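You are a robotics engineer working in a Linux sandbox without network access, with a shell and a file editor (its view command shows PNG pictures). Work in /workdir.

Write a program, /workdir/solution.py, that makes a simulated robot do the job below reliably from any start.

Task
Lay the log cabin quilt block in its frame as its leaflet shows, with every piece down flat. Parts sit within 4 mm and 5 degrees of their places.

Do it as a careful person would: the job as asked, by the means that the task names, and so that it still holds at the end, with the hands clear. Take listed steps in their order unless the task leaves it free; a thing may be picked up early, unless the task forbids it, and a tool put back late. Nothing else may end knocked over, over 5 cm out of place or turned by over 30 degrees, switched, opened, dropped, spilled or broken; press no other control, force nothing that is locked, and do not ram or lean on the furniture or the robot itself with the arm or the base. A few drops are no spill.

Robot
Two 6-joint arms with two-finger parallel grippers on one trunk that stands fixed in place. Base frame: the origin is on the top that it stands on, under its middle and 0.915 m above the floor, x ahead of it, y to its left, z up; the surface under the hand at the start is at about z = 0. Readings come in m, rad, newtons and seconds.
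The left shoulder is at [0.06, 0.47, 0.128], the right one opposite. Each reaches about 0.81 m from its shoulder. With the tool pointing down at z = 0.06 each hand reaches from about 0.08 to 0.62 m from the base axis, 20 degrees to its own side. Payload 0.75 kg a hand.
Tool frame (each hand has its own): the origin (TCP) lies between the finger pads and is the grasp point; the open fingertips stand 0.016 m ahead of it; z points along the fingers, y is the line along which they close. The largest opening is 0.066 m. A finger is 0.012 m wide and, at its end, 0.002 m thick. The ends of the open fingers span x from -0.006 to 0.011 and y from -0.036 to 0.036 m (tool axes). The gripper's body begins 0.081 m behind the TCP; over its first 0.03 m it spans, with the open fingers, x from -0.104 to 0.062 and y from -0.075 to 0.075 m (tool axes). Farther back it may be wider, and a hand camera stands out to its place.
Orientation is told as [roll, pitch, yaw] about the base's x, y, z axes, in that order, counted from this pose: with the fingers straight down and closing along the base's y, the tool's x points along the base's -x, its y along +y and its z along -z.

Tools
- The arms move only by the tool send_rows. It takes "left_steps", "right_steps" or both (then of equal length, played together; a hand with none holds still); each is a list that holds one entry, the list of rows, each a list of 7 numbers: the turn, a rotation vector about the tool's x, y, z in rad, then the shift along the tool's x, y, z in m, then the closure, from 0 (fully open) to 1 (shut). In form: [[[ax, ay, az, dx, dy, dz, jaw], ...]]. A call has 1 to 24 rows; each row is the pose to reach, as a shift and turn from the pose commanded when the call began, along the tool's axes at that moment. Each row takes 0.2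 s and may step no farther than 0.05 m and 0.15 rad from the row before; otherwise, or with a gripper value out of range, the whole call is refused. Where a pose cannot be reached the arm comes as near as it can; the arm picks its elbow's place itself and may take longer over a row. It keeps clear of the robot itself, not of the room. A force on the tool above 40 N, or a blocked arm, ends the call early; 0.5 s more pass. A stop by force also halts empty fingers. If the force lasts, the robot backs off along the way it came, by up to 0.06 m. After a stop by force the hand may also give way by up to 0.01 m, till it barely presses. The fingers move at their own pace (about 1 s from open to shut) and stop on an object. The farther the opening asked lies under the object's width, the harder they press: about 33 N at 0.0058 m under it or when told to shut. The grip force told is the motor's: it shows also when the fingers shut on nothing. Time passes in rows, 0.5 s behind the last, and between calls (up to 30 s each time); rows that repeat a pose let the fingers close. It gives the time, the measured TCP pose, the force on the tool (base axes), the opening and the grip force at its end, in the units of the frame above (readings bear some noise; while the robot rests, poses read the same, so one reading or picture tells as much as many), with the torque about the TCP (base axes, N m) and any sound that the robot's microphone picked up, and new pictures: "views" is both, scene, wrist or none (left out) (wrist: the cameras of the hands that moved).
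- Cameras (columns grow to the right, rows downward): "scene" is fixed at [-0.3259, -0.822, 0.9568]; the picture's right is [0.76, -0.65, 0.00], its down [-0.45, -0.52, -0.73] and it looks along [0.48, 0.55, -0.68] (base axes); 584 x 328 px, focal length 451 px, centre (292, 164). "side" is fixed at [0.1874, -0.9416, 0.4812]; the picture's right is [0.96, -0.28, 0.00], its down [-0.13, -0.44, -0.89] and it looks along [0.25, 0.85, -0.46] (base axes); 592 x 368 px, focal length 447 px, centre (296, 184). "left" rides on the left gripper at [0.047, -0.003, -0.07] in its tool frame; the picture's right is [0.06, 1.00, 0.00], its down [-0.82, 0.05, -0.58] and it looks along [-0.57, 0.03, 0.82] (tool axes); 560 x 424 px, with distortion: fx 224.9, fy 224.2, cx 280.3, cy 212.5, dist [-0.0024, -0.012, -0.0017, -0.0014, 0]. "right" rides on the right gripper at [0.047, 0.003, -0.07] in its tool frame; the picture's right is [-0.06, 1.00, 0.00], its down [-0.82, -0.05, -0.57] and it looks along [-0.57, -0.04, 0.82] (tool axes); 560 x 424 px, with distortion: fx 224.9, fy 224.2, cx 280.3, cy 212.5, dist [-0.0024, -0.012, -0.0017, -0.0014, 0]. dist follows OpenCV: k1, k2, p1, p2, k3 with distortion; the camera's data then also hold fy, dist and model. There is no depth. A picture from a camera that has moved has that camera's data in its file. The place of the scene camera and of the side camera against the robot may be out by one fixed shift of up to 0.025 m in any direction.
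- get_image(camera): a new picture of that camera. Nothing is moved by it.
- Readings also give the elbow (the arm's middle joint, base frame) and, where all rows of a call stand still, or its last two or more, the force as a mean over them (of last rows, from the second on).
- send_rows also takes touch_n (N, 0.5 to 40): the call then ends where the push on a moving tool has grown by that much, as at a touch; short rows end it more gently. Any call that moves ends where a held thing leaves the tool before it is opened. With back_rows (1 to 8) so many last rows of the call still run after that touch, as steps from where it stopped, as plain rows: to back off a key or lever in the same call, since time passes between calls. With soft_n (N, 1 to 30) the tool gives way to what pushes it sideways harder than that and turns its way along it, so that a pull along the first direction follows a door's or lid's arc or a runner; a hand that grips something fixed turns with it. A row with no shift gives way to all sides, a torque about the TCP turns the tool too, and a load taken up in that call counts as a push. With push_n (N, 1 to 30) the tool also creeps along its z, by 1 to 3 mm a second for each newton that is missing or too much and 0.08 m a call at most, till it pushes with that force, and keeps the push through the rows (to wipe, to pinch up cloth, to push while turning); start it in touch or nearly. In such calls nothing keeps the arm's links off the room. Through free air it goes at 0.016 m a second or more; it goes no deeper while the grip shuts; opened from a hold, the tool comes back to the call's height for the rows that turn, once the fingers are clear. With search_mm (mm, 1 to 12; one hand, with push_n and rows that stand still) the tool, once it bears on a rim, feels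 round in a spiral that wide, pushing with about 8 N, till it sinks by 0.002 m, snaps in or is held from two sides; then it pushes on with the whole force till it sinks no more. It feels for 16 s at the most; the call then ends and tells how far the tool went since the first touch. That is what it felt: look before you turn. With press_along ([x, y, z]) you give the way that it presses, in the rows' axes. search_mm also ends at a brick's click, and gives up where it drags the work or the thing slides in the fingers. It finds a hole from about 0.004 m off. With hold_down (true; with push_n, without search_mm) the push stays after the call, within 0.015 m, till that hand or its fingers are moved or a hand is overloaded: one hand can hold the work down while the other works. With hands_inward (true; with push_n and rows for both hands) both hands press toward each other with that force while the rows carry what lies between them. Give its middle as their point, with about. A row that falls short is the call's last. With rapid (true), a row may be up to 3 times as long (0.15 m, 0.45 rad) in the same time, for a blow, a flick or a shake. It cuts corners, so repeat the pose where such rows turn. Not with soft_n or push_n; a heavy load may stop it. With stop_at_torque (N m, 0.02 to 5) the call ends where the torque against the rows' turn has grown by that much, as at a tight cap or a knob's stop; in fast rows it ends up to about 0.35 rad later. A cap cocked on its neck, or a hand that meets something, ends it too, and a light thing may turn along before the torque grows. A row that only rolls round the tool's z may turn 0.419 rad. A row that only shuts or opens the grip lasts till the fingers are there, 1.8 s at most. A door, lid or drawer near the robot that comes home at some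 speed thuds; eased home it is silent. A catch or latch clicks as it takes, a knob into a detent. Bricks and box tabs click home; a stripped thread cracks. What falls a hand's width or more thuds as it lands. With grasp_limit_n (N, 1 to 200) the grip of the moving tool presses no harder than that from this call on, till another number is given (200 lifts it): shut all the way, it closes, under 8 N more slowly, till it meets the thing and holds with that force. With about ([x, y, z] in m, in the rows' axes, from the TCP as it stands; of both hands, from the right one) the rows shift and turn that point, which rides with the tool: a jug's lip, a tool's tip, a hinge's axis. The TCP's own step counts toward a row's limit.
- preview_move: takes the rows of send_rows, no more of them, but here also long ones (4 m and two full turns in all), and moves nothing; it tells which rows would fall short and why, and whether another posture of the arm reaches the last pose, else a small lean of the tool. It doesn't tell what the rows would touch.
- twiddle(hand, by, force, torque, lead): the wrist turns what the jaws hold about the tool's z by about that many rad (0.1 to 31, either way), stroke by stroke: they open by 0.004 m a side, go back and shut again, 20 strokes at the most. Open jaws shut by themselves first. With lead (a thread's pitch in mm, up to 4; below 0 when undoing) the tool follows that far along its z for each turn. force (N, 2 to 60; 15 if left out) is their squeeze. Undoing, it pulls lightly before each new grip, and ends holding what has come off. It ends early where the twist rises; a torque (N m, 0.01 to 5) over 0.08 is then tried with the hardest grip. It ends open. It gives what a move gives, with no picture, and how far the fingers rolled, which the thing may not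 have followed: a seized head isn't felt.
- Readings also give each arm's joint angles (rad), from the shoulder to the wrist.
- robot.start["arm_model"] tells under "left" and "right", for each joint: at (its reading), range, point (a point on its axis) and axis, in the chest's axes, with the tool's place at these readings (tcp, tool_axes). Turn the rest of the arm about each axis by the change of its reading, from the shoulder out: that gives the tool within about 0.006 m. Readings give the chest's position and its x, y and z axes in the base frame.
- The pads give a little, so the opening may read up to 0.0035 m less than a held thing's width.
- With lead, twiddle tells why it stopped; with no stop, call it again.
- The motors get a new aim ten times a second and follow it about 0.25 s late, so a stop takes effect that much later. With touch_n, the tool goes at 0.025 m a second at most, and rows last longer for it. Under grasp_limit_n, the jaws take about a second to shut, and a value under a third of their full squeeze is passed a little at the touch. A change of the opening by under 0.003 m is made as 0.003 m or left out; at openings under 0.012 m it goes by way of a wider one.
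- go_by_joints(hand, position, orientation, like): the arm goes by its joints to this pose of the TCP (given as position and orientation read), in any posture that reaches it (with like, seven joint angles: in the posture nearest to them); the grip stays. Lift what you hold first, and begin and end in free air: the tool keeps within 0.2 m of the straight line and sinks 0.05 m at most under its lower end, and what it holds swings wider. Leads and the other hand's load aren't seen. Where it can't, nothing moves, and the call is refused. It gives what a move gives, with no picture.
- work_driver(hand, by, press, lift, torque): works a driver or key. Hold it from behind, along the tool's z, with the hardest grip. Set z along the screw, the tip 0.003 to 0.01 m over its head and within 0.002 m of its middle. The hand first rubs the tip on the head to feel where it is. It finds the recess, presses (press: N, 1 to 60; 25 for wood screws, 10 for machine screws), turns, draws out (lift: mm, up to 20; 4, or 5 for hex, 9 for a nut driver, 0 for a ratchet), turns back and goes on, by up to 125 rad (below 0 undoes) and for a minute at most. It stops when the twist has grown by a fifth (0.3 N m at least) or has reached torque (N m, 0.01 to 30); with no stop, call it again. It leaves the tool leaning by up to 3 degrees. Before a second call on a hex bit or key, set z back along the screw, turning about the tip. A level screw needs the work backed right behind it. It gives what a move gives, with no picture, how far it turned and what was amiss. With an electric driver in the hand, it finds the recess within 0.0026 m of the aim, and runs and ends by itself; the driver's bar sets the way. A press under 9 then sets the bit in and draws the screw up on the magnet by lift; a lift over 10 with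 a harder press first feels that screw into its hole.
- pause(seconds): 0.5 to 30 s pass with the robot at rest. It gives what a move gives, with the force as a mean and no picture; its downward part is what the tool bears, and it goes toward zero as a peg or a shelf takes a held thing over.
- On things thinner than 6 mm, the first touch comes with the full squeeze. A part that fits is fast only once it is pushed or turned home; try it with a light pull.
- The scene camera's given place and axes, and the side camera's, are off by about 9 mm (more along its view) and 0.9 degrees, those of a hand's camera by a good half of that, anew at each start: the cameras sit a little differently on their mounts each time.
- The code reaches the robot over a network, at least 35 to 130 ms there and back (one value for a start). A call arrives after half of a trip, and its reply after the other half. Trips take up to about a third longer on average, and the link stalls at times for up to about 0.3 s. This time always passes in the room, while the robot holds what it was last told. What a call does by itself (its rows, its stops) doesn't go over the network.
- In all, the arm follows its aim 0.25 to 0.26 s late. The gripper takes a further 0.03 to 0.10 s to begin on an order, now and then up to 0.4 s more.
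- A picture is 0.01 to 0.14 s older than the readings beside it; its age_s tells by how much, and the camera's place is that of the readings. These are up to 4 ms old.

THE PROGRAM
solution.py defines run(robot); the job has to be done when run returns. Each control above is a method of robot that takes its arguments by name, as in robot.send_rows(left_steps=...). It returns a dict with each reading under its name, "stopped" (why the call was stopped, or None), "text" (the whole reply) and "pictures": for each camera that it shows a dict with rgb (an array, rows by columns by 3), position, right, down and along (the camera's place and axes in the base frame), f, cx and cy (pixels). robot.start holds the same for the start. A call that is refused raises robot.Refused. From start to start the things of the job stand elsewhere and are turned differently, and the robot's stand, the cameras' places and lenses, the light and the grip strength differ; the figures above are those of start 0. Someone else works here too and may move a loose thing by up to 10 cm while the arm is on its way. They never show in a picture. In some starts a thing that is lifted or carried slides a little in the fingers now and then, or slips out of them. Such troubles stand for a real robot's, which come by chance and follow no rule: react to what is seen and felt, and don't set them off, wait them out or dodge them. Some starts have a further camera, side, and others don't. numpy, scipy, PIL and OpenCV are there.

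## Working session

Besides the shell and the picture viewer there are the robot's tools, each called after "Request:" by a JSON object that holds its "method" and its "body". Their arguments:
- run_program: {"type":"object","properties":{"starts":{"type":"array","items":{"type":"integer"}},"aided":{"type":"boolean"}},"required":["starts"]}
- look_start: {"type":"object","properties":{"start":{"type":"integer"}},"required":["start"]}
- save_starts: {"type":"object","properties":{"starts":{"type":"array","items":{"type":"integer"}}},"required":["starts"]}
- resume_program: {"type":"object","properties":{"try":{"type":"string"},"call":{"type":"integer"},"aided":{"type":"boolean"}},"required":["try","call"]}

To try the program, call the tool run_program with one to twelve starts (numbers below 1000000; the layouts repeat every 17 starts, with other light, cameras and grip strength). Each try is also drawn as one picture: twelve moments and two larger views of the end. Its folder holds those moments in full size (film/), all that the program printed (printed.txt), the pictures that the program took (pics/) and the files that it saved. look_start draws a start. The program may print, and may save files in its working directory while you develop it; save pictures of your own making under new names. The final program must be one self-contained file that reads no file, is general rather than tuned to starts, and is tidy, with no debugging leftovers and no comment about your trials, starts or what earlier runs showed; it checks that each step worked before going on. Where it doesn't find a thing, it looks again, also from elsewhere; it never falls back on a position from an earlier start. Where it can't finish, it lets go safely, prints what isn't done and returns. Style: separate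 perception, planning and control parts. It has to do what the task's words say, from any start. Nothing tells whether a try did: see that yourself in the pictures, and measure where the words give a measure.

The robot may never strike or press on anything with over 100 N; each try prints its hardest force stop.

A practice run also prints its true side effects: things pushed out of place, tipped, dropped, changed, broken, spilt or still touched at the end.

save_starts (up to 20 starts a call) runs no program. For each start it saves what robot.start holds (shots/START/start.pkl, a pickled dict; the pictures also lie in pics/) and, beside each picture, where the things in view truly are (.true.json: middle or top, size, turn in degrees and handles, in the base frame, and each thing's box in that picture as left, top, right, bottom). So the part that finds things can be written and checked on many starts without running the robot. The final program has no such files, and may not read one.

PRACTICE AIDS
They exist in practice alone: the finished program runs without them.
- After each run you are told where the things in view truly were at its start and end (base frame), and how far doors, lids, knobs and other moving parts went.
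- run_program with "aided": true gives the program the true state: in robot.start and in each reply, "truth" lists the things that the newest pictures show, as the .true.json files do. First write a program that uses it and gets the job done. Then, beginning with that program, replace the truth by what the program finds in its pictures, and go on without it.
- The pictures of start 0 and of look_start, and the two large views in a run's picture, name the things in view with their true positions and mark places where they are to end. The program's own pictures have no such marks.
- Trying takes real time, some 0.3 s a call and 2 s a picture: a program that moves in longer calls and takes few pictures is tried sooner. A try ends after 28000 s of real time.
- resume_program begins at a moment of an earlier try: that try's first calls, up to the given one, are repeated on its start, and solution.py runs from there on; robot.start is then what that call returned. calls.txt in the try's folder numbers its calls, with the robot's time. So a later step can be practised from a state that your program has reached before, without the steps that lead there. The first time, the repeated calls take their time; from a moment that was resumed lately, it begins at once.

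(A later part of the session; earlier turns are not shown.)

View /workdir/v/o.jpg

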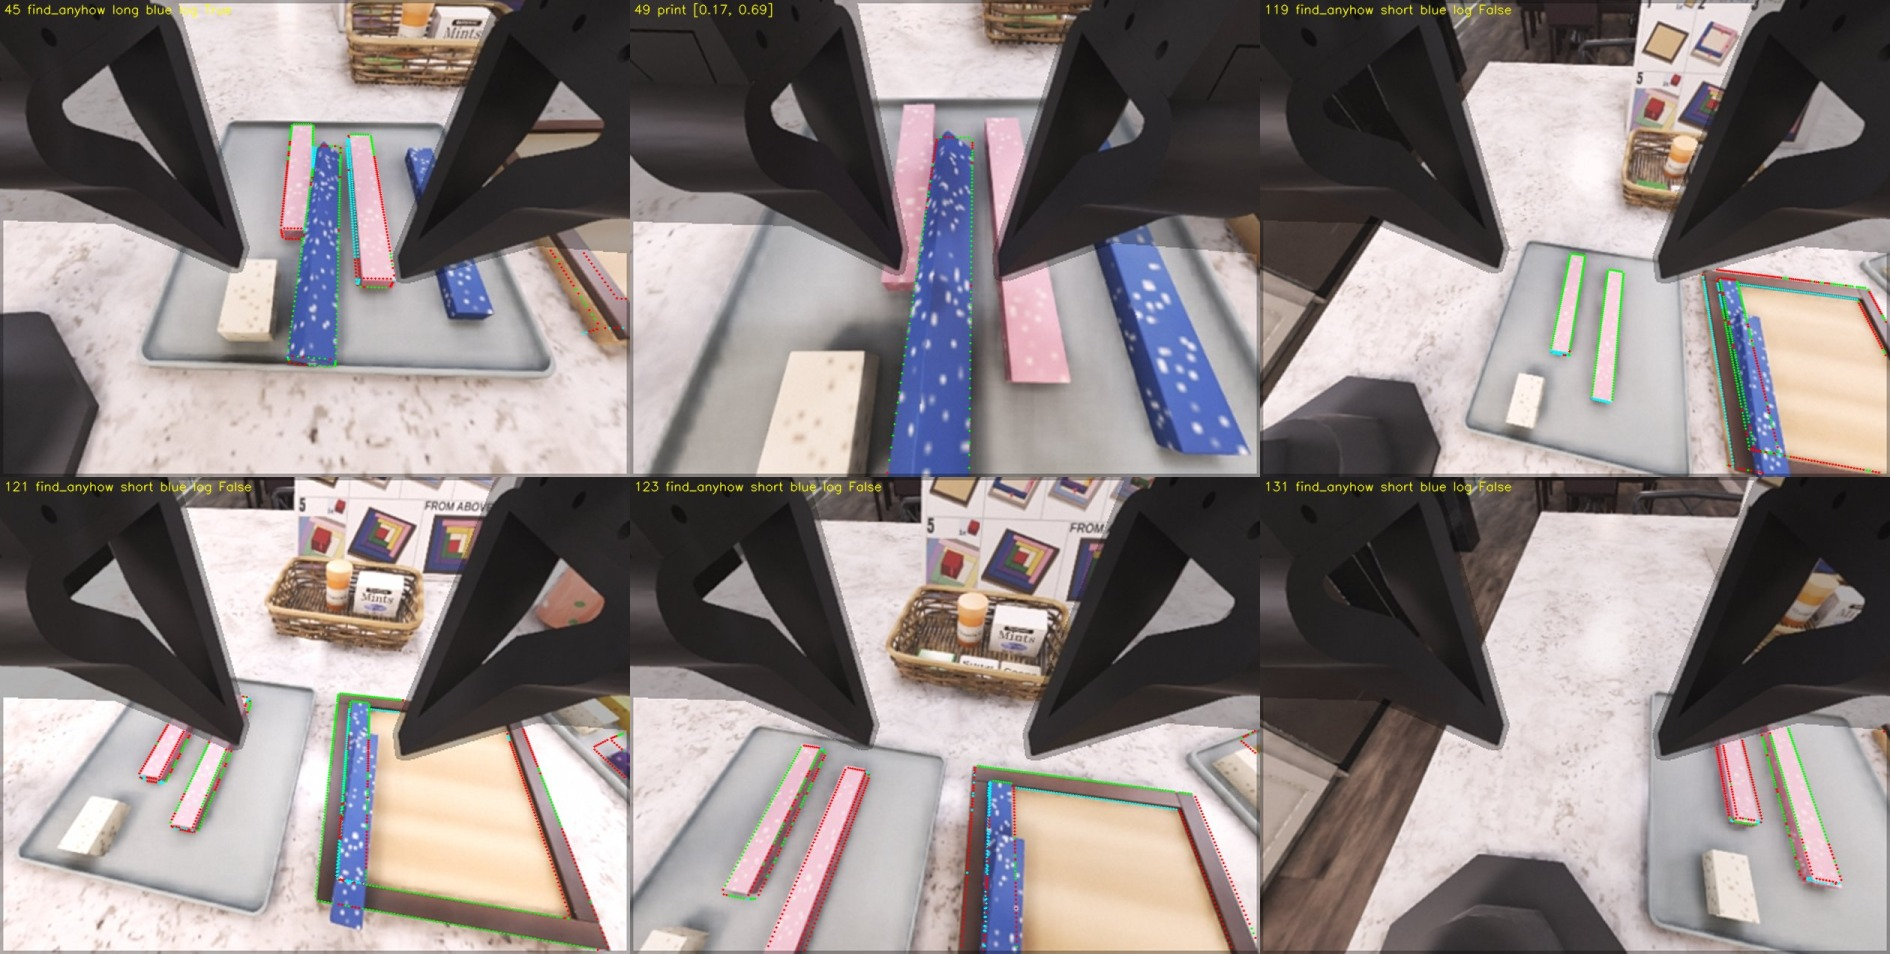

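```bash
cd /workdir; ps aux | grep n6 | head; echo; cat /tmp/n6a.txt | tail -30; echo ----; cat /tmp/n6b.txt | tail -30; wc -l src/*.py
```

```text
agent    13932  0.0  0.0   4320  2652 ?        S    04:38   0:00 grep n6

----
r11r miss long green log (e0.88 c1.00 [0.25 1.  ] [ 0.46  0.02 -0.97])
r14r miss long cream log (e0.95 c0.98 [0.24 1.  ] [-1.04 -0.13  1.66])
r17r miss long purple log (e0.91 c0.99 [0.25 1.  ] [-0.33  0.28  0.82]); miss red hearth square (e0.79 c0.98 [0.25 0.95] [ 0.02 -0.42 -1.02])
r1r miss long cream log (e0.84 c0.91 [0.22 1.  ] [-1.07  0.1   1.85])
r20r miss long cream log (e0.96 c0.99 [0.25 1.  ] [-4.61 -0.27  8.29]); miss red hearth square (e0.65 c0.90 [0.89 0.22] [-2.23  2.84 10.6 ])
  330 src/1_base.py
  558 src/2_perception.py
  322 src/3_scene.py
  129 src/4_control.py
  646 src/5_planning.py
 1985 total
```

```bash
cd /workdir; cat src/1_base.py src/2_perception.py
```

```text
"""Lay the log cabin quilt block in its frame.

The file has five parts: geometry, models (of the block and of the arms), perception, control and
planning.  Lengths are in metres, angles in radians, poses are 4 x 4 matrices in the base frame.
"""
from collections import namedtuple
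from itertools import product
from operator import itemgetter

import cv2
import numpy as np
from numpy.linalg import inv, norm
from scipy.ndimage import gaussian_filter1d
from scipy.spatial.transform import Rotation

MM = 1e-3
DEG = np.pi / 180


# ======================================================================================
# Geometry
# ======================================================================================

def pose(position=(0, 0, 0), rotation=None):
    result = np.eye(4)
    result[:3, 3] = position
    if rotation is not None:
        result[:3, :3] = rotation
    return result


def turn(vector):
    return Rotation.from_rotvec(vector).as_matrix()


def turn_of(rotation):
    return Rotation.from_matrix(rotation[:3, :3]).as_rotvec()


def shift(x=0.0, y=0.0, z=0.0):
    return pose((x, y, z))


def spin(x=0.0, y=0.0, z=0.0):
    return pose(rotation=turn((x, y, z)))


def twist(step):
    return pose(step[:3], turn(step[3:]))


def level(position, yaw):
    return pose(position, turn((0, 0, yaw)))


def yaw_of(placement):
    return np.arctan2(placement[1, 0], placement[0, 0])


def tilt_of(placement):
    return np.arccos(np.clip(placement[2, 2], -1, 1))


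def apply(placement, points):
    return np.asarray(points) @ placement[:3, :3].T + placement[:3, 3]


def difference(goal, now):
    """Shift and turn, in base axes, that lead from one pose to the other."""
    return np.r_[goal[:3, 3] - now[:3, 3], turn_of(goal[:3, :3] @ now[:3, :3].T)]


def displaced(placement, step):
    """The pose shifted, and turned about its own origin, in base axes."""
    return pose(placement[:3, 3] + step[:3], turn(step[3:]) @ placement[:3, :3])


def carried(motions, origin, other):
    """What small shifts and turns (the columns) about one pose's origin are for another pose."""
    return np.r_[motions[:3] + np.cross(motions[3:].T, other[:3, 3] - origin[:3, 3]).T, motions[3:]]


def spread(across, up, tilt, yaw, along=None):
    """Six standard deviations of a pose, from millimetres and degrees."""
    return np.array([(across if along is None else along) * MM, across * MM, up * MM,
                     tilt * DEG, tilt * DEG, yaw * DEG])


def wrap(angle, period=2 * np.pi):
    return (angle + period / 2) % period - period / 2


def unit(vectors):
    return vectors / np.maximum(norm(vectors, axis=-1, keepdims=True), 1e-12)


def ramp(value, zero, one):
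    return np.clip((value - zero) / (one - zero), 0, 1)


FINGERS_DOWN = pose(rotation=np.diag([-1.0, 1.0, -1.0]))


def read_tool(reply, side):
    rotation = Rotation.from_euler('xyz', reply[side + '_orientation']).as_matrix()
    return pose(reply[side + '_position'], rotation) @ FINGERS_DOWN


# ======================================================================================
# Models
# ======================================================================================

class Mishap(Exception):
    """A step did not go as planned; it can be tried again."""


class OutOfReach(Mishap):
    """The arm does not get to a pose."""


CELL = 25 * MM              # the pattern's grid
SEAM = 0.5 * MM             # a piece is this much smaller than its cells
FLOOR = 16 * MM             # height of the frame's floor
RIM_TOP = 23 * MM
RIM_SHOULDER = 21.5 * MM    # where the outline of the rounded rim shows
OPENING = 100.5 * MM        # half the width inside the rim
OUTSIDE = 118.25 * MM       # half the width of the frame
TRAY_FLOOR, TRAY_LIP = 5 * MM, 14 * MM
WORK_DEPTH = (0.08, 0.47)   # nearer stands the robot; what stands farther ahead is no part of the job
WORK_WIDTH = 0.63           # nor is what stands farther to either side

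# The leaflet's view from above, in the order of its steps.  x and y are ranges of cells,
# x away from the robot and y to its left.
Entry = namedtuple('Entry', 'name colour x y height')
PATTERN = (
    Entry('long blue log', 'blue', (-4, 4), (3, 4), 15 * MM),
    Entry('short blue log', 'blue', (-4, -3), (-4, 3), 15 * MM),
    Entry('long pink log', 'pink', (-3, 4), (-4, -3), 15 * MM),
    Entry('short pink log', 'pink', (3, 4), (-3, 3), 15 * MM),
    Entry('long purple log', 'purple', (-3, 3), (2, 3), 23 * MM),
    Entry('short purple log', 'purple', (-3, -2), (-3, 2), 23 * MM),
    Entry('long yellow log', 'yellow', (-2, 3), (-3, -2), 23 * MM),
    Entry('short yellow log', 'yellow', (2, 3), (-2, 2), 23 * MM),
    Entry('long green log', 'green', (-2, 2), (1, 2), 31 * MM),
    Entry('short green log', 'green', (-2, -1), (-2, 1), 31 * MM),
    Entry('long cream log', 'cream', (-1, 2), (-2, -1), 31 * MM),
    Entry('short cream log', 'cream', (1, 2), (-1, 1), 31 * MM),
    Entry('red hearth square', 'red', (-1, 1), (-1, 1), 39 * MM),
)

# The ways in which a piece can rest: which of its length, width and height run along its x, y and z.
FLAT, ON_SIDE, ON_END = (0, 1, 2), (0, 2, 1), (2, 1, 0)

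Box = namedtuple('Box', 'centre half material')


class Body:
    """A rigid thing, made of boxes.  Its pose is None while it is not known."""

    UNKNOWNS = 6
    pose = None

    @property
    def estimate(self):
        return self.pose

    def adjust(self, estimate, step):
        self.pose = displaced(estimate, step)


class Frame(Body):
    """A wooden slab with four rim bars.  Its origin is on the table, under its middle."""

    name = 'frame'
    on_frame = True

    def __init__(self):
        self.boxes = [Box(np.array([0, 0, FLOOR / 2]), np.array([OUTSIDE, OUTSIDE, FLOOR / 2]), 'wood')]
        width = 8.75 * MM
        middle = OUTSIDE - width
        for quarter in range(4):
            rotation = turn((0, 0, quarter * np.pi / 2))
            self.boxes.append(Box(rotation @ (middle, width, (FLOOR + RIM_SHOULDER) / 2),
                                  abs(rotation @ (width, middle, (RIM_SHOULDER - FLOOR) / 2)), 'rim'))


class Piece(Body):
    """A log or the hearth.  Its origin is its middle, x runs along it and z is up as it lies."""

    def __init__(self, entry):
        self.name, self.colour = entry.name, entry.colour
        cells = np.array([np.ptp(entry.x), np.ptp(entry.y)])
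        self.shape = np.array([cells.max() * CELL - SEAM, cells.min() * CELL - SEAM, entry.height])
        self.place = level((np.mean(entry.x) * CELL, np.mean(entry.y) * CELL, FLOOR + entry.height / 2),
                           0.0 if cells[0] >= cells[1] else np.pi / 2)
        self.posture = FLAT
        self.on_frame = False       # it rests on the frame and moves with it
        self.laid = False
        self.footing = None         # the place on its tray where it lay at first
        self.trace = None           # where it was before it got lost
        self.print = None           # what the face that is up looks like
        self.top = None             # and the face that belongs up
        self.tumbles = 0            # how often it may have rolled since that face was last seen
        self.snags = 0              # how often in a row the fingers did not get it where it lies

    @property
    def size(self):
        return self.shape.take(self.posture)

    @property
    def boxes(self):
        return [Box(np.zeros(3), self.size / 2, self.colour)]

    @property
    def period(self):
        """The turn about z that leaves it as it was."""
        return np.pi / 2 if self.size[0] == self.size[1] else np.pi

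    @property
    def overturned(self):
        """The face opposite its top will do if it is too flat to tip, or after a whole round of turning."""
        return self.posture != FLAT or (0 < self.tumbles < 5 and self.shape[1] < 1.5 * self.shape[2])

    def lose(self):
        self.trace, self.pose, self.on_frame = self.pose, None, False
        self.tumbles += self.top is not None

    def points(self, count=2):
        """A lattice of points through it, in its own axes; by default its corners."""
        return (np.indices((count, 2, 2)).reshape(3, -1).T / (count - 1, 1, 1) - 0.5) * self.size

    def freedom(self, along, across, up, tilt):
        """A spread, from how many millimetres the middle may shift and the ends may rise."""
        half = self.size[0] / 2
        return np.array([along, across, up, tilt / max(half, 0.05), tilt / half, across / half]) * MM


class Chain:
    """The kinematics of one arm, from the robot's own model."""

    JOINTS = [0, 1, 3, 4, 5, 6]
    STRAIGHTEST_ELBOW = 0.5

    def __init__(self, start, side):
        model, chest = start['arm_model'][side], np.asarray(start['chest position'])
        self.side = side
        self.rest = np.array(model['at'])[self.JOINTS]
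        self.points = np.array(model['point'])[self.JOINTS] + chest
        self.axes = unit(np.array(model['axis'])[self.JOINTS])
        self.tool = pose(model['tcp'] + chest, Rotation.from_matrix(np.transpose(model['tool_axes'])).as_matrix())
        self.shoulder = self.points[1]
        self.wrist = apply(inv(self.tool), self.points[4])
        stretched = self.rest.copy()
        stretched[2] = self.STRAIGHTEST_ELBOW
        self.span = norm(apply(self.forward(stretched)[0], self.wrist) - self.shoulder)

    def forward(self, angles):
        """The tool's pose and its Jacobian."""
        motion, points, axes = np.eye(4), [], []
        for point, axis, rotation in zip(self.points, self.axes, turn(self.axes * (angles - self.rest)[:, None])):
            points.append(apply(motion, point))
            axes.append(motion[:3, :3] @ axis)
            motion = motion @ pose(point - rotation @ point, rotation)
        tool = motion @ self.tool
        return tool, np.hstack([np.cross(axes, tool[:3, 3] - points), axes]).T

    def inverse(self, goal, angles):
        for _ in range(30):
            tool, jacobian = self.forward(angles)
            error = difference(goal, tool)
            if abs(error).max() < 1e-6:
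                return angles
            step = np.linalg.solve(jacobian.T @ jacobian + 1e-6 * np.eye(6), jacobian.T @ error)
            angles = angles + step / max(1, abs(step).max() / 0.2)
        raise OutOfReach('a pose is out of reach')

    def angles_in(self, reply):
        """The joint angles that give the pose read, which is finer than the angles read."""
        angles = np.array(reply[self.side + '_joint angles'])[self.JOINTS]
        nearly_straight = angles[2] < self.STRAIGHTEST_ELBOW - 0.1      # then the pose hardly tells them
        return angles if nearly_straight else self.inverse(read_tool(reply, self.side), angles)

    def reaches(self, tool):
        return norm(apply(tool, self.wrist) - self.shoulder) <= self.span

    def drawn_in(self, tool):
        """The pose, moved level toward the shoulder if it is beyond reach."""
        out = apply(tool, self.wrist) - self.shoulder
        excess = norm(out[:2]) - np.sqrt(max(self.span ** 2 - out[2] ** 2, 0.01))
        return shift(*-unit(out[:2]) * max(excess, 0)) @ tool


class Calibration:
    """Where the middle between an arm's fingers truly is, for the angles that its motors read.

    The unknowns are the errors of the arm's foot, of its joints' zeros and of the hand, and a
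    remainder that holds only nearby.
    """

    UNKNOWNS = 24
    FOOT, ZEROS, HAND, REMAINDER = (slice(first, first + 6) for first in range(0, UNKNOWNS, 6))
    SPREAD = np.r_[spread(3, 5, 0.4, 0), np.array([0.6, 0.6, 0.6, 2.6, 1.7, 2.6]) * DEG,
                   spread(0.5, 2, 0.25, 0), spread(0.4, 0.4, 0.12, 0.1)]
    PADS = shift(x=3.5 * MM)        # their middle lies off the axis of the last joint

    def __init__(self, chain):
        self.chain, self.estimate = chain, np.zeros(self.UNKNOWNS)

    def adjust(self, estimate, step):
        self.estimate = estimate + step

    def _ends(self, estimate):
        foot = pose(self.chain.shoulder) @ twist(estimate[self.FOOT]) @ pose(-self.chain.shoulder)
        return foot, self.PADS @ twist(estimate[self.HAND]) @ twist(estimate[self.REMAINDER])

    def _tool(self, angles, estimate):
        foot, hand = self._ends(estimate)
        return foot @ self.chain.forward(angles + estimate[self.ZEROS])[0] @ hand

    def tool(self, angles):
        return self._tool(angles, self.estimate)

    def angles_for(self, tool, near):
        (foot, hand), zeros = self._ends(self.estimate), self.estimate[self.ZEROS]
        return self.chain.inverse(inv(foot) @ tool @ inv(hand), near + zeros) - zeros

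    def jacobian(self, angles):
        tool = self.tool(angles)
        return np.transpose([difference(self._tool(angles, self.estimate + step), tool) / 1e-5
                             for step in 1e-5 * np.eye(self.UNKNOWNS)])


# ======================================================================================
# Perception
# ======================================================================================

# Per material its shades, lit, shaded or overexposed: hue and its tolerance in degrees, then the
# ranges of saturation and of brightness, where the table's white has brightness 1.
SHADES = {
    'blue': [(222, 12, 0.25, 1.0, 0.12, 2.0)],
    'purple': [(266, 14, 0.20, 1.0, 0.12, 2.0), (290, 28, 0.25, 1.0, 0.08, 0.45)],
    'green': [(125, 22, 0.18, 1.0, 0.12, 2.0)],
    'red': [(358, 7, 0.42, 1.0, 0.15, 2.0), (357, 7, 0.33, 1.0, 0.90, 2.0)],
    'yellow': [(55, 8, 0.22, 1.0, 0.70, 2.0), (43, 7, 0.50, 1.0, 0.30, 2.0), (60, 8, 0.10, 1.0, 1.0, 2.0)],
    'pink': [(322, 27, 0.05, 0.35, 0.85, 2.0), (346, 16, 0.20, 0.48, 0.30, 1.0)],
    'cream': [(0, 360, 0.0, 0.05, 1.02, 2.0), (52, 30, 0.025, 0.12, 0.85, 2.0), (46, 16, 0.08, 0.32, 0.50, 0.92)],
    'rim': [(0, 24, 0.06, 0.42, 0.15, 0.78)],
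    'wood': [(40, 12, 0.12, 0.55, 0.65, 2.0)],
}
MATERIALS = list(SHADES)
PALE = ('pink', 'cream')    # these lose their hue where the picture is overexposed

# The outline of the finger on the tool's +y side as its camera sees it, y counted from the pad:
# along the inner back edge to the tip, then up the outer front edge and out along its carriage.
FINGERTIP = 16 * MM
FINGER_OUTLINE = np.array([(-21.6, 4.7, -30), (-4.75, 0, 16), (4.75, 0, 16), (4.75, 3.1, 16),
                           (10.4, 15.1, -12), (13.0, 20.5, -24), (14.5, 70, -24)]) * MM

PROFILE_STEP = 0.5          # pixels between the samples across an edge


def table_white(rgb):
    """The colour of the table: the median of the bright pixels that have hardly any hue but the camera's cast."""
    pixels = rgb[::3, ::3].reshape(-1, 3).astype(np.float32)
    pixels, white = pixels[pixels.max(1) < 253], np.ones(3)
    for saturation in (0.35, 0.14, 0.1):
        balanced = pixels / white
        pale = np.ptp(balanced, axis=1) < saturation * balanced.max(1)
        pale &= balanced[:, 2] > 0.8 * np.percentile(balanced[pale, 2], 90)
        white = np.median(pixels[pale], axis=0)
    return white
< truncated lines 372-623 >
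...0 and self.edges > share and self.colour > share - 0.15
                and sum(end > 0.35 for end in self.ends) >= ends and min(self.ends, default=1) > 0.12)


class Belief:
    """The covariance of the errors of some things' estimates, as a Kalman filter keeps it."""

    def __init__(self, things):
        ends = np.cumsum([thing.UNKNOWNS for thing in things])
        self.slots = {thing: slice(end - thing.UNKNOWNS, end) for thing, end in zip(things, ends)}
        self.covariance = np.zeros((ends[-1], ends[-1]))

    def fade(self, thing, kept):
        """Keeps only this share of each of the thing's errors."""
        shares = np.ones(len(self.covariance))
        shares[self.slots[thing]] = kept
        self.covariance *= np.outer(shares, shares)

    def loosen(self, effects):
        """Adds independent errors; effects tells per thing how each of them moves its unknowns."""
        root = np.zeros((len(self.covariance), next(iter(effects.values())).shape[1]))
        for thing, effect in effects.items():
            root[self.slots[thing]] = effect
        self.covariance += root @ root.T

    def unsettle(self, body, own, riders=()):
        """The body may have moved by a spread in its own axes, and the riders along with it."""
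        motions = np.kron(np.eye(2), body.pose[:3, :3]) * own
        self.loosen({each: carried(motions, body.pose, each.pose) for each in (body, *riders)})

    def put(self, body, placement, own, witness=None):
        """Starts the body anew at a pose.  If a picture or an arm is the witness of that pose, the
        body shares the errors of its calibration, except where the spread is zero."""
        body.pose = placement
        self.fade(body, 0)
        if witness:
            shared = carried(witness.calibration.jacobian(witness.angles), witness.tool, placement)
            transfer = np.eye(len(self.covariance))
            transfer[self.slots[body], self.slots[witness.calibration]] = shared * np.c_[own > 0]
            self.covariance = transfer @ self.covariance @ transfer.T
        self.unsettle(body, own)
        return self


class Fit:
    """Changes the estimates, as far as the belief allows, until the edges of the measured bodies
    lie on the picture's.  Its own unknowns are independent and counted in standard deviations."""

    FAINTEST_EDGE = 9

    def __init__(self, belief, picture, bodies, measured):
        self.belief, self.picture, self.bodies, self.measured = belief, picture, list(bodies), measured
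        effect = np.zeros((1 + len(measured), 6, len(belief.covariance)))
        if picture.calibration in belief.slots:
            effect[0, :, belief.slots[picture.calibration]] = picture.calibration.jacobian(picture.angles)
        for rows, body in zip(effect[1:], measured):
            rows[:, belief.slots[body]] = np.eye(6)
        effect = np.vstack(effect)
        variances, axes = np.linalg.eigh(effect @ belief.covariance @ effect.T)
        deviations, axes = np.sqrt(variances[variances > 1e-12]), axes[:, variances > 1e-12]
        self.root, self.gain = axes * deviations, belief.covariance @ effect.T @ axes / deviations
        self.first = {thing: thing.estimate for thing in belief.slots if thing.estimate is not None}
        self.moved, self.information = np.zeros(len(deviations)), np.eye(len(deviations))

    def _move(self, step):
        self.moved = self.moved + step
        changes = self.gain @ self.moved
        for thing, estimate in self.first.items():
            thing.adjust(estimate, changes[self.belief.slots[thing]])
        self.picture.place()

    def conclude(self, confirmed):
        """Adds what the picture told to the belief if it is confirmed, and else takes it all back."""
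        if confirmed:
            self.belief.covariance -= self.gain @ (np.eye(len(self.moved)) - inv(self.information)) @ self.gain.T
        else:
            self._move(-self.moved)
        return confirmed

    def search(self, *bodies):
        """Coarse alignment of bodies that move as one, as far across the picture as they may be off."""
        for share, farthest in ((1, 35), (0.4, 12)):
            edges = Edges(self.picture, self.bodies, bodies)
            if len(edges.point) < 8:
                break
            some = slice(None, None, 1 + len(edges.point) // 400)
            jacobian = edges.jacobian(self.measured)[some] @ self.root
            reach = int(min(farthest, share * (4 * np.percentile(norm(jacobian, axis=1), 90) + 3)))
            if reach > 4:
                weights = (edges.length / np.sqrt(edges.edge_length + 10))[some]
                ways = np.linalg.svd(jacobian * np.sqrt(weights)[:, None], full_matrices=False)[2][:6]
                self._move(best_step(edges.evidence(reach)[some], weights, jacobian @ ways.T, ways @ self.moved) @ ways)
        return self

    def refine(self):
        """Fine alignment of all together, by robust least squares."""
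        for reach in (3, 2, 1.5):
            edges = Edges(self.picture, self.bodies, self.measured)
            if not len(edges.point):
                break
            offsets, strength = edges.offsets(reach)
            jacobian = edges.jacobian(self.measured)
            shared = 0.12 ** 2 + (0.12 * MM * norm(jacobian[:, :3], axis=1)) ** 2     # by a whole edge
            trust = edges.length / (5 * 0.4 ** 2 + edges.edge_length * shared)
            trust *= ramp(strength, self.FAINTEST_EDGE - 3, 25) * np.where(edges.alone, 1, 0.1)
            jacobian, step = jacobian @ self.root, np.zeros(len(self.moved))
            for scale in np.array([1, 0.6, 0.4, 0.3]) * reach:
                weights = trust / (1 + ((offsets - jacobian @ step) / scale) ** 2) ** 2
                self.information = jacobian.T @ (jacobian * weights[:, None]) + np.eye(len(step))
                step = np.linalg.solve(self.information, jacobian.T @ (weights * offsets) - self.moved)
            self._move(step)
        return self

    def support(self, *bodies):
        """How far the picture bears the bodies out: the length of their edges in view, the share
        of it that is found, that share at each end in view, and the share of the right colour."""
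        edges = Edges(self.picture, self.bodies, bodies)
        if len(edges.point) < 8:
            return Support(0, 0, [], 0)
        offsets, strength = edges.offsets(2)
        scale = self.picture.focal[0] / apply(inv(self.picture.camera), edges.point)[:, 2]
        tolerance = np.where(edges.alone, np.clip(0.6 * MM * scale, 1, 2), 2.5)
        found = (abs(offsets) < tolerance) & (strength > self.FAINTEST_EDGE)
        weights = edges.length * np.where(edges.alone, 1, 0.3)
        across = edges.normal[:, None] * np.c_[[2.5, 4, 5.5]]
        inside, outside = edges.pixel[:, None] - across, edges.pixel[:, None] + across
        colour = np.zeros(len(found))
        for material in np.unique(edges.inside):
            mine = edges.inside == material
            colour[mine] = sample(self.picture.likeness(MATERIALS[material]), inside[mine]).max(1)
        ends = {}
        for edge in np.unique(edges.edge[edges.end != 0]):
            mine = edges.edge == edge
            if mine.sum() >= 4:
                within, beyond = (np.median(sample(self.picture.rgb, side[mine]), axis=(0, 1))
                                  for side in (inside, outside))
                shown = max(found[mine].mean() * ramp(norm(within - beyond), 8, 18), 0.7 * edges.merges[mine].mean())
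                end = edges.end[mine][0]
                ends[end] = max(ends.get(end, 0), colour[mine].mean() * max(shown, 0.25))
        return Support(edges.length.sum(), np.average(found, weights=weights), list(ends.values()),
                       np.average(colour, weights=weights))


class Print:
    """The dots on a piece's top, as one picture shows them.  In later pictures they tell how the
    piece lies, also where its ends merge with what is behind them."""

    STEP = 0.6 * MM
    MARGIN = 1.5 * MM
    BLUR = 2.5                              # pixels by which the surroundings shine into the top
    FARTHEST_SLIDE = np.array([40, 12])     # steps along and across
    FAIR_MATCH, GOOD_MATCH = 0.55, 0.8

    def __init__(self, picture, piece):
        self.size, self.period = piece.size, piece.period
        self.freedom = piece.freedom(4, 2, 3, 6)
        self.freedom[3] = 1 * DEG
        self.points, self.strip = self._grid(0), self._grid(self.FARTHEST_SLIDE)
        self.shade, self.known = self._top(picture, piece.pose)

    def _grid(self, beyond):
        rows, columns = (self.size[:2] / 2 - self.MARGIN) // self.STEP + beyond
        x, y = np.mgrid[-rows:rows + 1, -columns:columns + 1] * self.STEP
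        return np.dstack([x, y, np.full(x.shape, self.size[2] / 2)])

    @staticmethod
    def _flattened(picture, placement, points):
        """The green, in which all prints show, at points of the top's plane, and which of them are in view."""
        pixels = picture.project(apply(placement, points))
        shade = np.log(np.maximum(sample(picture.rgb, pixels)[..., 1], 0) + 20)
        return shade, np.float32(sample(picture.clear, pixels) > 0.99)

    def _top(self, picture, placement):
        """The same for the top itself, without its blurred border."""
        shade, clear = self._flattened(picture, placement, self.points)
        scales = norm(np.gradient(picture.project(apply(placement, self.points)), self.STEP, axis=(0, 1)), axis=3)
        border = (self.size[:2] / 2 - abs(self.points[..., :2])) * scales.transpose(1, 2, 0)
        return shade, clear * (border.min(2) > self.BLUR)

    @staticmethod
    def _dots(shade, known, blur):
        """The shade without its grain and without the slow changes of the light."""
        fine, coarse = (cv2.GaussianBlur(shade * known, (0, 0), width)
                        / (cv2.GaussianBlur(known, (0, 0), width) + 1e-6) for width in (blur, 1.5 + blur))
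        return (fine - coarse) * known

    def _slide(self, picture, placement):
        """The best match of the print, and its pose, among poses that differ by a slide."""
        shade, clear = self._flattened(picture, placement, self.strip)
        seen, dots = self._dots(shade, clear, 1.5), self._dots(self.shade, self.known, 1.5)
        seen, dots = (np.tanh(image / (2 * dots.std() + 1e-6)) for image in (seen, dots))
        overlap, energy = (cv2.matchTemplate(*pair, cv2.TM_CCORR) for pair in ((seen, dots), (seen ** 2, self.known)))
        matches = overlap / np.sqrt(np.maximum(energy, 0) * (dots ** 2).sum() + 1e-6)
        steps = np.unravel_index(matches.argmax(), matches.shape) - self.FARTHEST_SLIDE
        return matches.max(), placement @ shift(*steps * self.STEP)

    def _settle(self, picture, guess):
        """The match and the pose after least squares on the shades."""
        own, moved = self.freedom, np.zeros(6)
        for blur in (3, 3, 2, 2, 1.2, 1.2, 1.2):
            placement = guess @ twist(moved * own)
            shade, clear = self._top(picture, placement)
            both = clear * self.known
            inner = cv2.erode(both, np.ones((3, 3))) > 0
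            if inner.sum() < 0.4 * self.known.sum() + 1:
                return 0, guess
            seen, dots = (self._dots(image, both, blur) for image in (shade, self.shade))
            slope, points = np.dstack(np.gradient(seen, self.STEP))[inner], self.points[inner]
            seen, dots, rays = seen[inner], dots[inner], points - apply(inv(placement), picture.camera[:3, 3])
            push = np.c_[slope, -(slope * rays[:, :2]).sum(1) / rays[:, 2]]
            jacobian = np.c_[push, np.cross(points, push)] * own
            misses = dots * seen.std() / (dots.std() + 1e-9) - seen
            weights = 1 / (8 * np.pi * blur ** 2 * (misses.var() + 0.25 * misses ** 2) + 1e-12)
            moved += np.linalg.solve(jacobian.T @ (jacobian * weights[:, None]) + np.eye(6),
                                     jacobian.T @ (weights * misses) - moved)
        return seen @ dots / (norm(seen) * norm(dots) + 1e-9), guess @ twist(moved * own)

    def locate(self, picture, guess):
        """The pose, at the guess or slid and tipped from it, at which the print shows; else None."""
        match, placement = self._settle(picture, guess)
        if match < self.GOOD_MATCH:
            tries = [self._slide(picture, guess @ shift(z=up * MM) @ spin(y=pitch * DEG, z=yaw * DEG))
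                     for up in (-6, -3, 0, 3) for pitch in range(-24, 25, 3) for yaw in (-2, 0, 2)]
            other = self._settle(picture, max(tries, key=itemgetter(0))[1])
            if other[0] > match + 0.05:
                match, placement = other
        return placement if match >= self.FAIR_MATCH else None


def calibrate_mount(pictures, nominal):
    """The camera's true pose in the tool frame, from the outline of the fingers in pictures that
    are given as (picture, opening).  Returns it with the share of the outline that was found."""
    limits = spread(5, 5, 0.5, 0.5)
    views = []
    for picture, opening in pictures:
        points, tangents = [], []
        for outline, sense in zip(finger_outlines(opening), (1, -1)):
            for corner, count in ((0, 24), (1, 6), (3, 24)):
                side = outline[corner + 1] - outline[corner]
                points.append(outline[corner] + np.outer((np.arange(count) + 1) / (count + 1), side))
                tangents.append(np.tile(unit(side) * sense * MM, (count, 1)))
        views.append((picture, picture.rgb.max(2), np.vstack(points), np.vstack(tangents)))

    def outline_in(picture, points, tangents, steps):
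        mounts = nominal[:3, :3] @ Rotation.from_rotvec(steps[:, 3:] * limits[3:]).as_matrix()
        eyes = nominal[:3, 3] + steps[:, :3] * limits[:3]
        pixel, ahead = (picture.pixels((place - eyes[:, None]) @ mounts) for place in (points, points + tangents))
        return pixel, unit((ahead - pixel)[..., ::-1] * (1, -1))

    def contrast(steps, blur):
        shares = []
        for picture, brightness, points, tangents in views:
            smooth = cv2.GaussianBlur(brightness, (0, 0), blur)
            pixel, normal = outline_in(picture, points, tangents, steps)
            inside, outside = (sample(smooth, pixel + normal * sense * max(blur, 0.8)) for sense in (-1, 1))
            shares.append((outside - inside) / (abs(outside - inside) + 60))
        return np.hstack(shares)

    random = np.random.default_rng(0)
    mean, covariance = np.zeros(6), np.eye(6) * 1.5
    for blur in (8, 6, 4, 3, 2, 1.5, 1, 0.7, 0.5, 0.5, 0.5, 0.5):
        steps = random.multivariate_normal(mean, covariance, 1000)
        elite = steps[np.argsort(0.5 * (steps ** 2).sum(1) - 300 * contrast(steps, blur).mean(1))[:60]]
        mean, covariance = elite.mean(0), 2 * np.cov(elite.T)
    mount = pose(nominal[:3, 3] + mean[:3] * limits[:3], nominal[:3, :3] @ turn(mean[3:] * limits[3:]))
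    return mount, (contrast(mean[None], 0.5) > 0.2).mean()
```

```bash
cd /workdir; sed -n 40,300p src/2_perception.py
```

```text
        white = np.median(pixels[pale], axis=0)
    return white


def finger_outlines(opening):
    outline = FINGER_OUTLINE + (0, opening / 2, 0)
    return outline, outline * (1, -1, 1)


class Picture:
    """A hand camera's picture, freed of lens distortion, with the pose that it was taken from."""

    def __init__(self, data, white, calibration, angles, mount):
        self.calibration, self.angles, self.mount = calibration, angles, mount
        self.place()
        self.focal = np.array([data['f'], data.get('fy', data['f'])])
        self.centre = np.array([data['cx'], data['cy']])
        lens = np.array([[self.focal[0], 0, self.centre[0]], [0, self.focal[1], self.centre[1]], [0, 0, 1]])
        self.extent = np.array(data['rgb'].shape[1::-1])
        maps = cv2.initUndistortRectifyMap(lens, np.asarray(data.get('dist', np.zeros(5)), float), None, lens,
                                           tuple(map(int, self.extent)), cv2.CV_32FC1)
        self.rgb = cv2.remap(data['rgb'].astype(np.float32), *maps, cv2.INTER_CUBIC,
                             borderMode=cv2.BORDER_REPLICATE)
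        self.clear = np.zeros(self.rgb.shape[:2], np.float32)       # 1 where the room can be seen
        self.clear[3:-3, 3:-3] = 1
        smooth = np.maximum(cv2.GaussianBlur(self.rgb, (0, 0), 0.8), 1)
        exposure = np.clip(table_white(data['rgb']).mean() / white.mean(), 0.85, 1.15)
        balanced = smooth / white
        balanced += ramp(smooth, 248, 253) * (balanced.max(2, keepdims=True) - balanced)    # a full channel leads
        self._hsv = cv2.cvtColor(np.float32(balanced / exposure), cv2.COLOR_RGB2HSV)
        self._glare = ramp(smooth.max(2), 248, 253) * ramp(smooth.min(2), 215, 230)
        self.tinted = ramp(self._hsv[..., 1], 0.1, 0.16)            # neither table nor tray is
        self.lightness = np.clip(self._hsv[..., 2], 0.7, 1.15) - 1  # beyond the table's
        self._likeness = {}

    def place(self):
        """Brings the poses up to date with the arm's calibration."""
        self.tool = self.calibration.tool(self.angles)
        self.camera = self.tool @ self.mount

    def _hide(self, corners, margin):
        polygon = np.int32(corners.round())
        cv2.fillPoly(self.clear, [polygon], 0)
        cv2.polylines(self.clear, [polygon], True, 0, 2 * margin + 1)

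    def hide_fingers(self, opening):
        for outline in finger_outlines(opening):
            corners = self.pixels(apply(inv(self.mount), outline))
            back = corners[1] + 1000 * unit(corners[0] - corners[1])
            out = corners[-2] + 1000 * unit(corners[-1] - corners[-2])
            self._hide(np.vstack([back, corners[1:-1], out]), 4)

    def hide_piece(self, piece):
        self._hide(self.outline(piece), 3)

    def outline(self, piece):
        return cv2.convexHull(np.float32(self.project(apply(piece.pose, piece.points())).clip(-9999, 9999)))

    def pixels(self, in_camera):
        return in_camera[..., :2] / np.maximum(in_camera[..., 2:], 1e-3) * self.focal + self.centre

    def project(self, points):
        return self.pixels(apply(inv(self.camera), points))

    def rays(self, pixels):
        flat = (pixels - self.centre) / self.focal
        return np.concatenate([flat, np.ones_like(flat[..., :1])], -1) @ self.camera[:3, :3].T

    def likeness(self, material):
        """Per pixel, from 0 to 1, how well its colour suits the material."""
        if material not in self._likeness:
            hue, saturation, value = cv2.split(self._hsv)
            shades = [ramp(abs(wrap(hue - middle, 360)), 1.5 * tolerance, 0.8 * tolerance)
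                      * ramp(saturation, 0.7 * pale - 1e-3, 1.2 * pale) * ramp(saturation, 1.25 * strong, 0.9 * strong)
                      * ramp(value, dark - 0.07, dark + 0.05) * ramp(value, bright + 0.08, bright - 0.04)
                      for middle, tolerance, pale, strong, dark, bright in SHADES[material]]
            self._likeness[material] = np.float32(np.max(shades + [0.8 * self._glare * (material in PALE)], axis=0))
        return self._likeness[material]


def sample(image, pixels):
    """Values of the image at an array of pixels; 0 outside it."""
    if not pixels.size:
        return np.zeros(pixels.shape[:-1] + image.shape[2:], np.float32)
    grid = np.clip(pixels, -9, 9999).astype(np.float32).reshape(len(pixels), -1, 2)
    return cv2.remap(image, grid, None, cv2.INTER_LINEAR).reshape(pixels.shape[:-1] + image.shape[2:])


def face_label(body_index, material, axis, sign):
    return (body_index * len(MATERIALS) + MATERIALS.index(material)) * 6 + 2 * axis + (sign > 0)


def faces_seen(picture, bodies, pixels):
    """The label of the modelled face that each pixel shows, -1 for none."""
    rays = picture.rays(pixels).reshape(-1, 3)
    labels, nearest = np.full(len(rays), -1), np.full(len(rays), np.inf)
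    for index, body in enumerate(bodies):
        origin = apply(inv(body.pose), picture.camera[:3, 3])
        slope = 1 / ((rays @ body.pose[:3, :3]).T + 1e-12)
        for box in body.boxes:
            middle, reach = (box.centre - origin)[:, None] * slope, box.half[:, None] * abs(slope)
            entries = middle - reach
            enter = entries.max(0)
            hit = np.flatnonzero((enter < (middle + reach).min(0)) & (enter > 0) & (enter < nearest))
            axis = entries[:, hit].argmax(0)
            labels[hit] = face_label(index, box.material, axis, -slope[axis, hit])
            nearest[hit] = enter[hit]
    return labels.reshape(pixels.shape[:-1])


def box_edges(box):
    """Per edge its middle, its half as a vector, and its two faces as (axis, sign), the top first."""
    for along, first, second in ((0, 2, 1), (1, 2, 0), (2, 0, 1)):
        for one in (1, -1):
            for other in (1, -1):
                middle = np.zeros(3)
                middle[[first, second]] = one * box.half[first], other * box.half[second]
                yield box.centre + middle, np.eye(3)[along] * box.half[along], ((first, one), (second, other))


class Edges:
    """Points on the model edges that the picture should show, and the search across them."""

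    SPACING = 3 * MM

    def __init__(self, picture, bodies, measured):
        self.picture, self.bodies = picture, bodies
        rows = []
        for index, body in enumerate(bodies):
            if body in measured:
                rows += self._facing_edges(index, body, len(rows))
        table = np.vstack(rows) if rows else np.zeros((0, 15))
        in_camera = apply(inv(picture.camera), table[:, :3])
        table = table[(in_camera[:, 2] > 0.02) & (sample(picture.clear, picture.pixels(in_camera)) > 0.99)]
        pixel = picture.project(table[:, :3])
        along = picture.project(table[:, :3] + table[:, 3:6]) - pixel
        normal = unit(along[:, ::-1] * (1, -1))
        inward = picture.project(table[:, :3] + table[:, 6:9]) - pixel
        normal *= np.where((normal * inward).sum(1) > 0, -1, 1)[:, None]
        around = faces_seen(picture, bodies, pixel[:, None] + normal[:, None] * np.c_[[-3, -0.6, 0.6, 3]])
        looks = np.where(around < 0, -1, around % (6 * len(MATERIALS)))     # faces that look alike show no edge
        materials = np.where(around < 0, -1, looks // 6)
        rounded = (materials[:, 1:3] == MATERIALS.index('rim')).all(1)      # nor do the faces of the rim
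        seen = (around[:, 1] == table[:, 9]) & (looks[:, 1] != looks[:, 2]) & ~rounded
        table, around = table[seen], around[seen]
        self.point, self.pixel, self.normal = table[:, :3], pixel[seen], normal[seen]
        self.owner, self.edge, self.of_top, self.end, self.crease = table[:, 10:15].astype(int).T
        self.length = np.minimum(norm(along[seen], axis=1), 8)
        self.edge_length = np.bincount(self.edge, self.length)[self.edge]
        self.alone = (around[:, 0] == around[:, 1]) & (around[:, 2] == around[:, 3])
        self.inside, self.outside = materials[seen, 1], materials[seen, 3]
        self.merges = (self.inside == self.outside) & (around[:, 3] // (6 * len(MATERIALS)) != self.owner)

    def _facing_edges(self, index, body, number):
        eye, rotation, rows = apply(inv(body.pose), self.picture.camera[:3, 3]), body.pose[:3, :3], []
        for box in body.boxes:
            for middle, half, faces in box_edges(box):
                facing = [face for face in faces if (eye - middle)[face[0]] * face[1] > 0]
                in_shadow = box.material == 'wood' and faces[0] == (2, -1)
                if not facing or in_shadow or norm(half) < 4 * MM:
                    continue
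                face = facing[0]
                other = faces[1] if face == faces[0] else faces[0]
                count = max(3, int(2 * norm(half) / self.SPACING))
                points = middle + np.outer((np.arange(count) + 1) * 2 / (count + 1) - 1, half)
                facts = np.r_[rotation @ half * 2 / (count + 1), -other[1] * MM * rotation[:, other[0]],
                              face_label(index, box.material, *face), index, number + len(rows),
                              faces[0] == (2, 1), faces[1][1] * (faces[1][0] == 0), len(facing) == 2]
                rows.append(np.c_[apply(body.pose, points), np.tile(facts, (count, 1))])
        return rows

    def _across(self, image, reach):
        steps = np.arange(-reach, reach + 0.01, PROFILE_STEP)
        line = self.pixel[:, None] + self.normal[:, None] * steps[:, None]
        along = self.normal[:, None, ::-1] * (1, -1)
        return np.mean([sample(image, line + along * offset) for offset in (-1.5, 0, 1.5)], axis=0)

    def _slopes(self, reach):
        """The change of colour over two pixels at each step across the edges."""
        colours = self._across(self.picture.rgb, reach + 1)
        clear = self._across(self.picture.clear, reach + 1) > 0.99
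        return (colours[:, 4:] - colours[:, :-4]) * (clear[:, 4:] & clear[:, :-4])[..., None]

    def evidence(self, reach):
        """How well each step across each edge suits that edge, by contrast and by colour."""
        slopes = self._slopes(reach)
        strength = norm(slopes, axis=2)
        score = 0.5 * strength / (strength + 20)
        darkening = -slopes.mean(2)
        score += 0.4 * (self.crease & self.of_top)[:, None] * darkening / (abs(darkening) + 15)
        boundary = self.inside != self.outside
        for material in np.unique(np.r_[self.inside, self.outside]):
            if material >= 0:
                likeness = self._across(self.picture.likeness(MATERIALS[material]), reach + 2)
                fall = likeness[:, :-8] - likeness[:, 8:]
                sense = 0.6 * (self.inside == material) - 0.3 * (self.outside == material)
                score += (boundary * sense)[:, None] * fall
        clear = self._across(self.picture.clear, reach) > 0.99
        return np.where(clear, score, 0.15)

    def offsets(self, reach):
        """Where, in pixels, the picture's edge lies across each point, and how strong it is."""
        strength = norm(self._slopes(reach + 1), axis=2)
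        steps = np.arange(-reach, reach + 0.01, PROFILE_STEP)
        inner = strength[:, 2:-2]
        peaks = (inner >= strength[:, 1:-3]) & (inner >= strength[:, 3:-1])
        best = (peaks * inner / (1 + (steps / reach) ** 2)).argmax(1)
        rows = np.arange(len(best))
        before, peak, after = (strength[rows, best + 2 + step] for step in (-2, 0, 2))
        fraction = np.clip((after - before) / (2 * np.maximum(2 * peak - before - after, 1e-3)), -0.5, 0.5)
        return steps[best] + fraction, peak * peaks[rows, best]

    def jacobian(self, measured):
        """Pixels across each edge per shift and turn of the tool, then of each measured body."""
        camera = self.picture.camera
        seen = apply(inv(camera), self.point)
        scaled = self.normal * self.picture.focal / seen[:, 2:]
        push = np.c_[scaled, -(scaled * seen[:, :2]).sum(1) / seen[:, 2]] @ camera[:3, :3].T

        def about(placement):
            return np.c_[push, np.cross(self.point - placement[:3, 3], push)]

        return np.hstack([-about(self.picture.tool)] +
                         [about(body.pose) * (self.owner == self.bodies.index(body))[:, None] for body in measured])


def best_step(evidence, weights, jacobian, offset):
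    """The step, in spreads, that brings the most evidence onto the edges: a cross-entropy search.
    offset is how many spreads the pose already lies from the expected one."""
    random = np.random.default_rng(0)
    middle = evidence.shape[1] // 2
    rows = np.arange(len(evidence)) * evidence.shape[1]
    mean, covariance = np.zeros(len(offset)), np.eye(len(offset)) * 1.5
    best = mean
    for blur in (5, 4, 3, 2, 1.5, 1):
        smooth = gaussian_filter1d(evidence, blur, axis=1)
        smooth[:, [0, -1]] = 0
        steps = random.multivariate_normal(mean, covariance + 1e-6 * np.eye(len(mean)), 1200)
        steps[0], steps[1] = 0, best
        columns = np.clip(steps @ jacobian.T / PROFILE_STEP + middle + 0.5, 0, 2 * middle).astype(int)
        merit = 80 * smooth.ravel()[columns + rows] @ weights / weights.sum() - 0.5 * ((steps + offset) ** 2).sum(1)
        elite = steps[np.argsort(-merit)[:50]]
        best, mean, covariance = elite[0], elite.mean(0), 1.5 * np.atleast_2d(np.cov(elite.T))
    return best


class Support(namedtuple('Support', 'length edges ends colour')):
    @property
    def merit(self):
        return self.edges + 0.3 * self.colour + 0.1 * sum(self.ends)

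    def confirms(self, ends, share):
        """The picture shows a piece there, with at least so many ends and that share of its edges."""
        return (self.length > 60 and self.edges > share and self.colour > share - 0.15
                and sum(end > 0.35 for end in self.ends) >= ends and min(self.ends, default=1) > 0.12)


class Belief:
    """The covariance of the errors of some things' estimates, as a Kalman filter keeps it."""

    def __init__(self, things):
```

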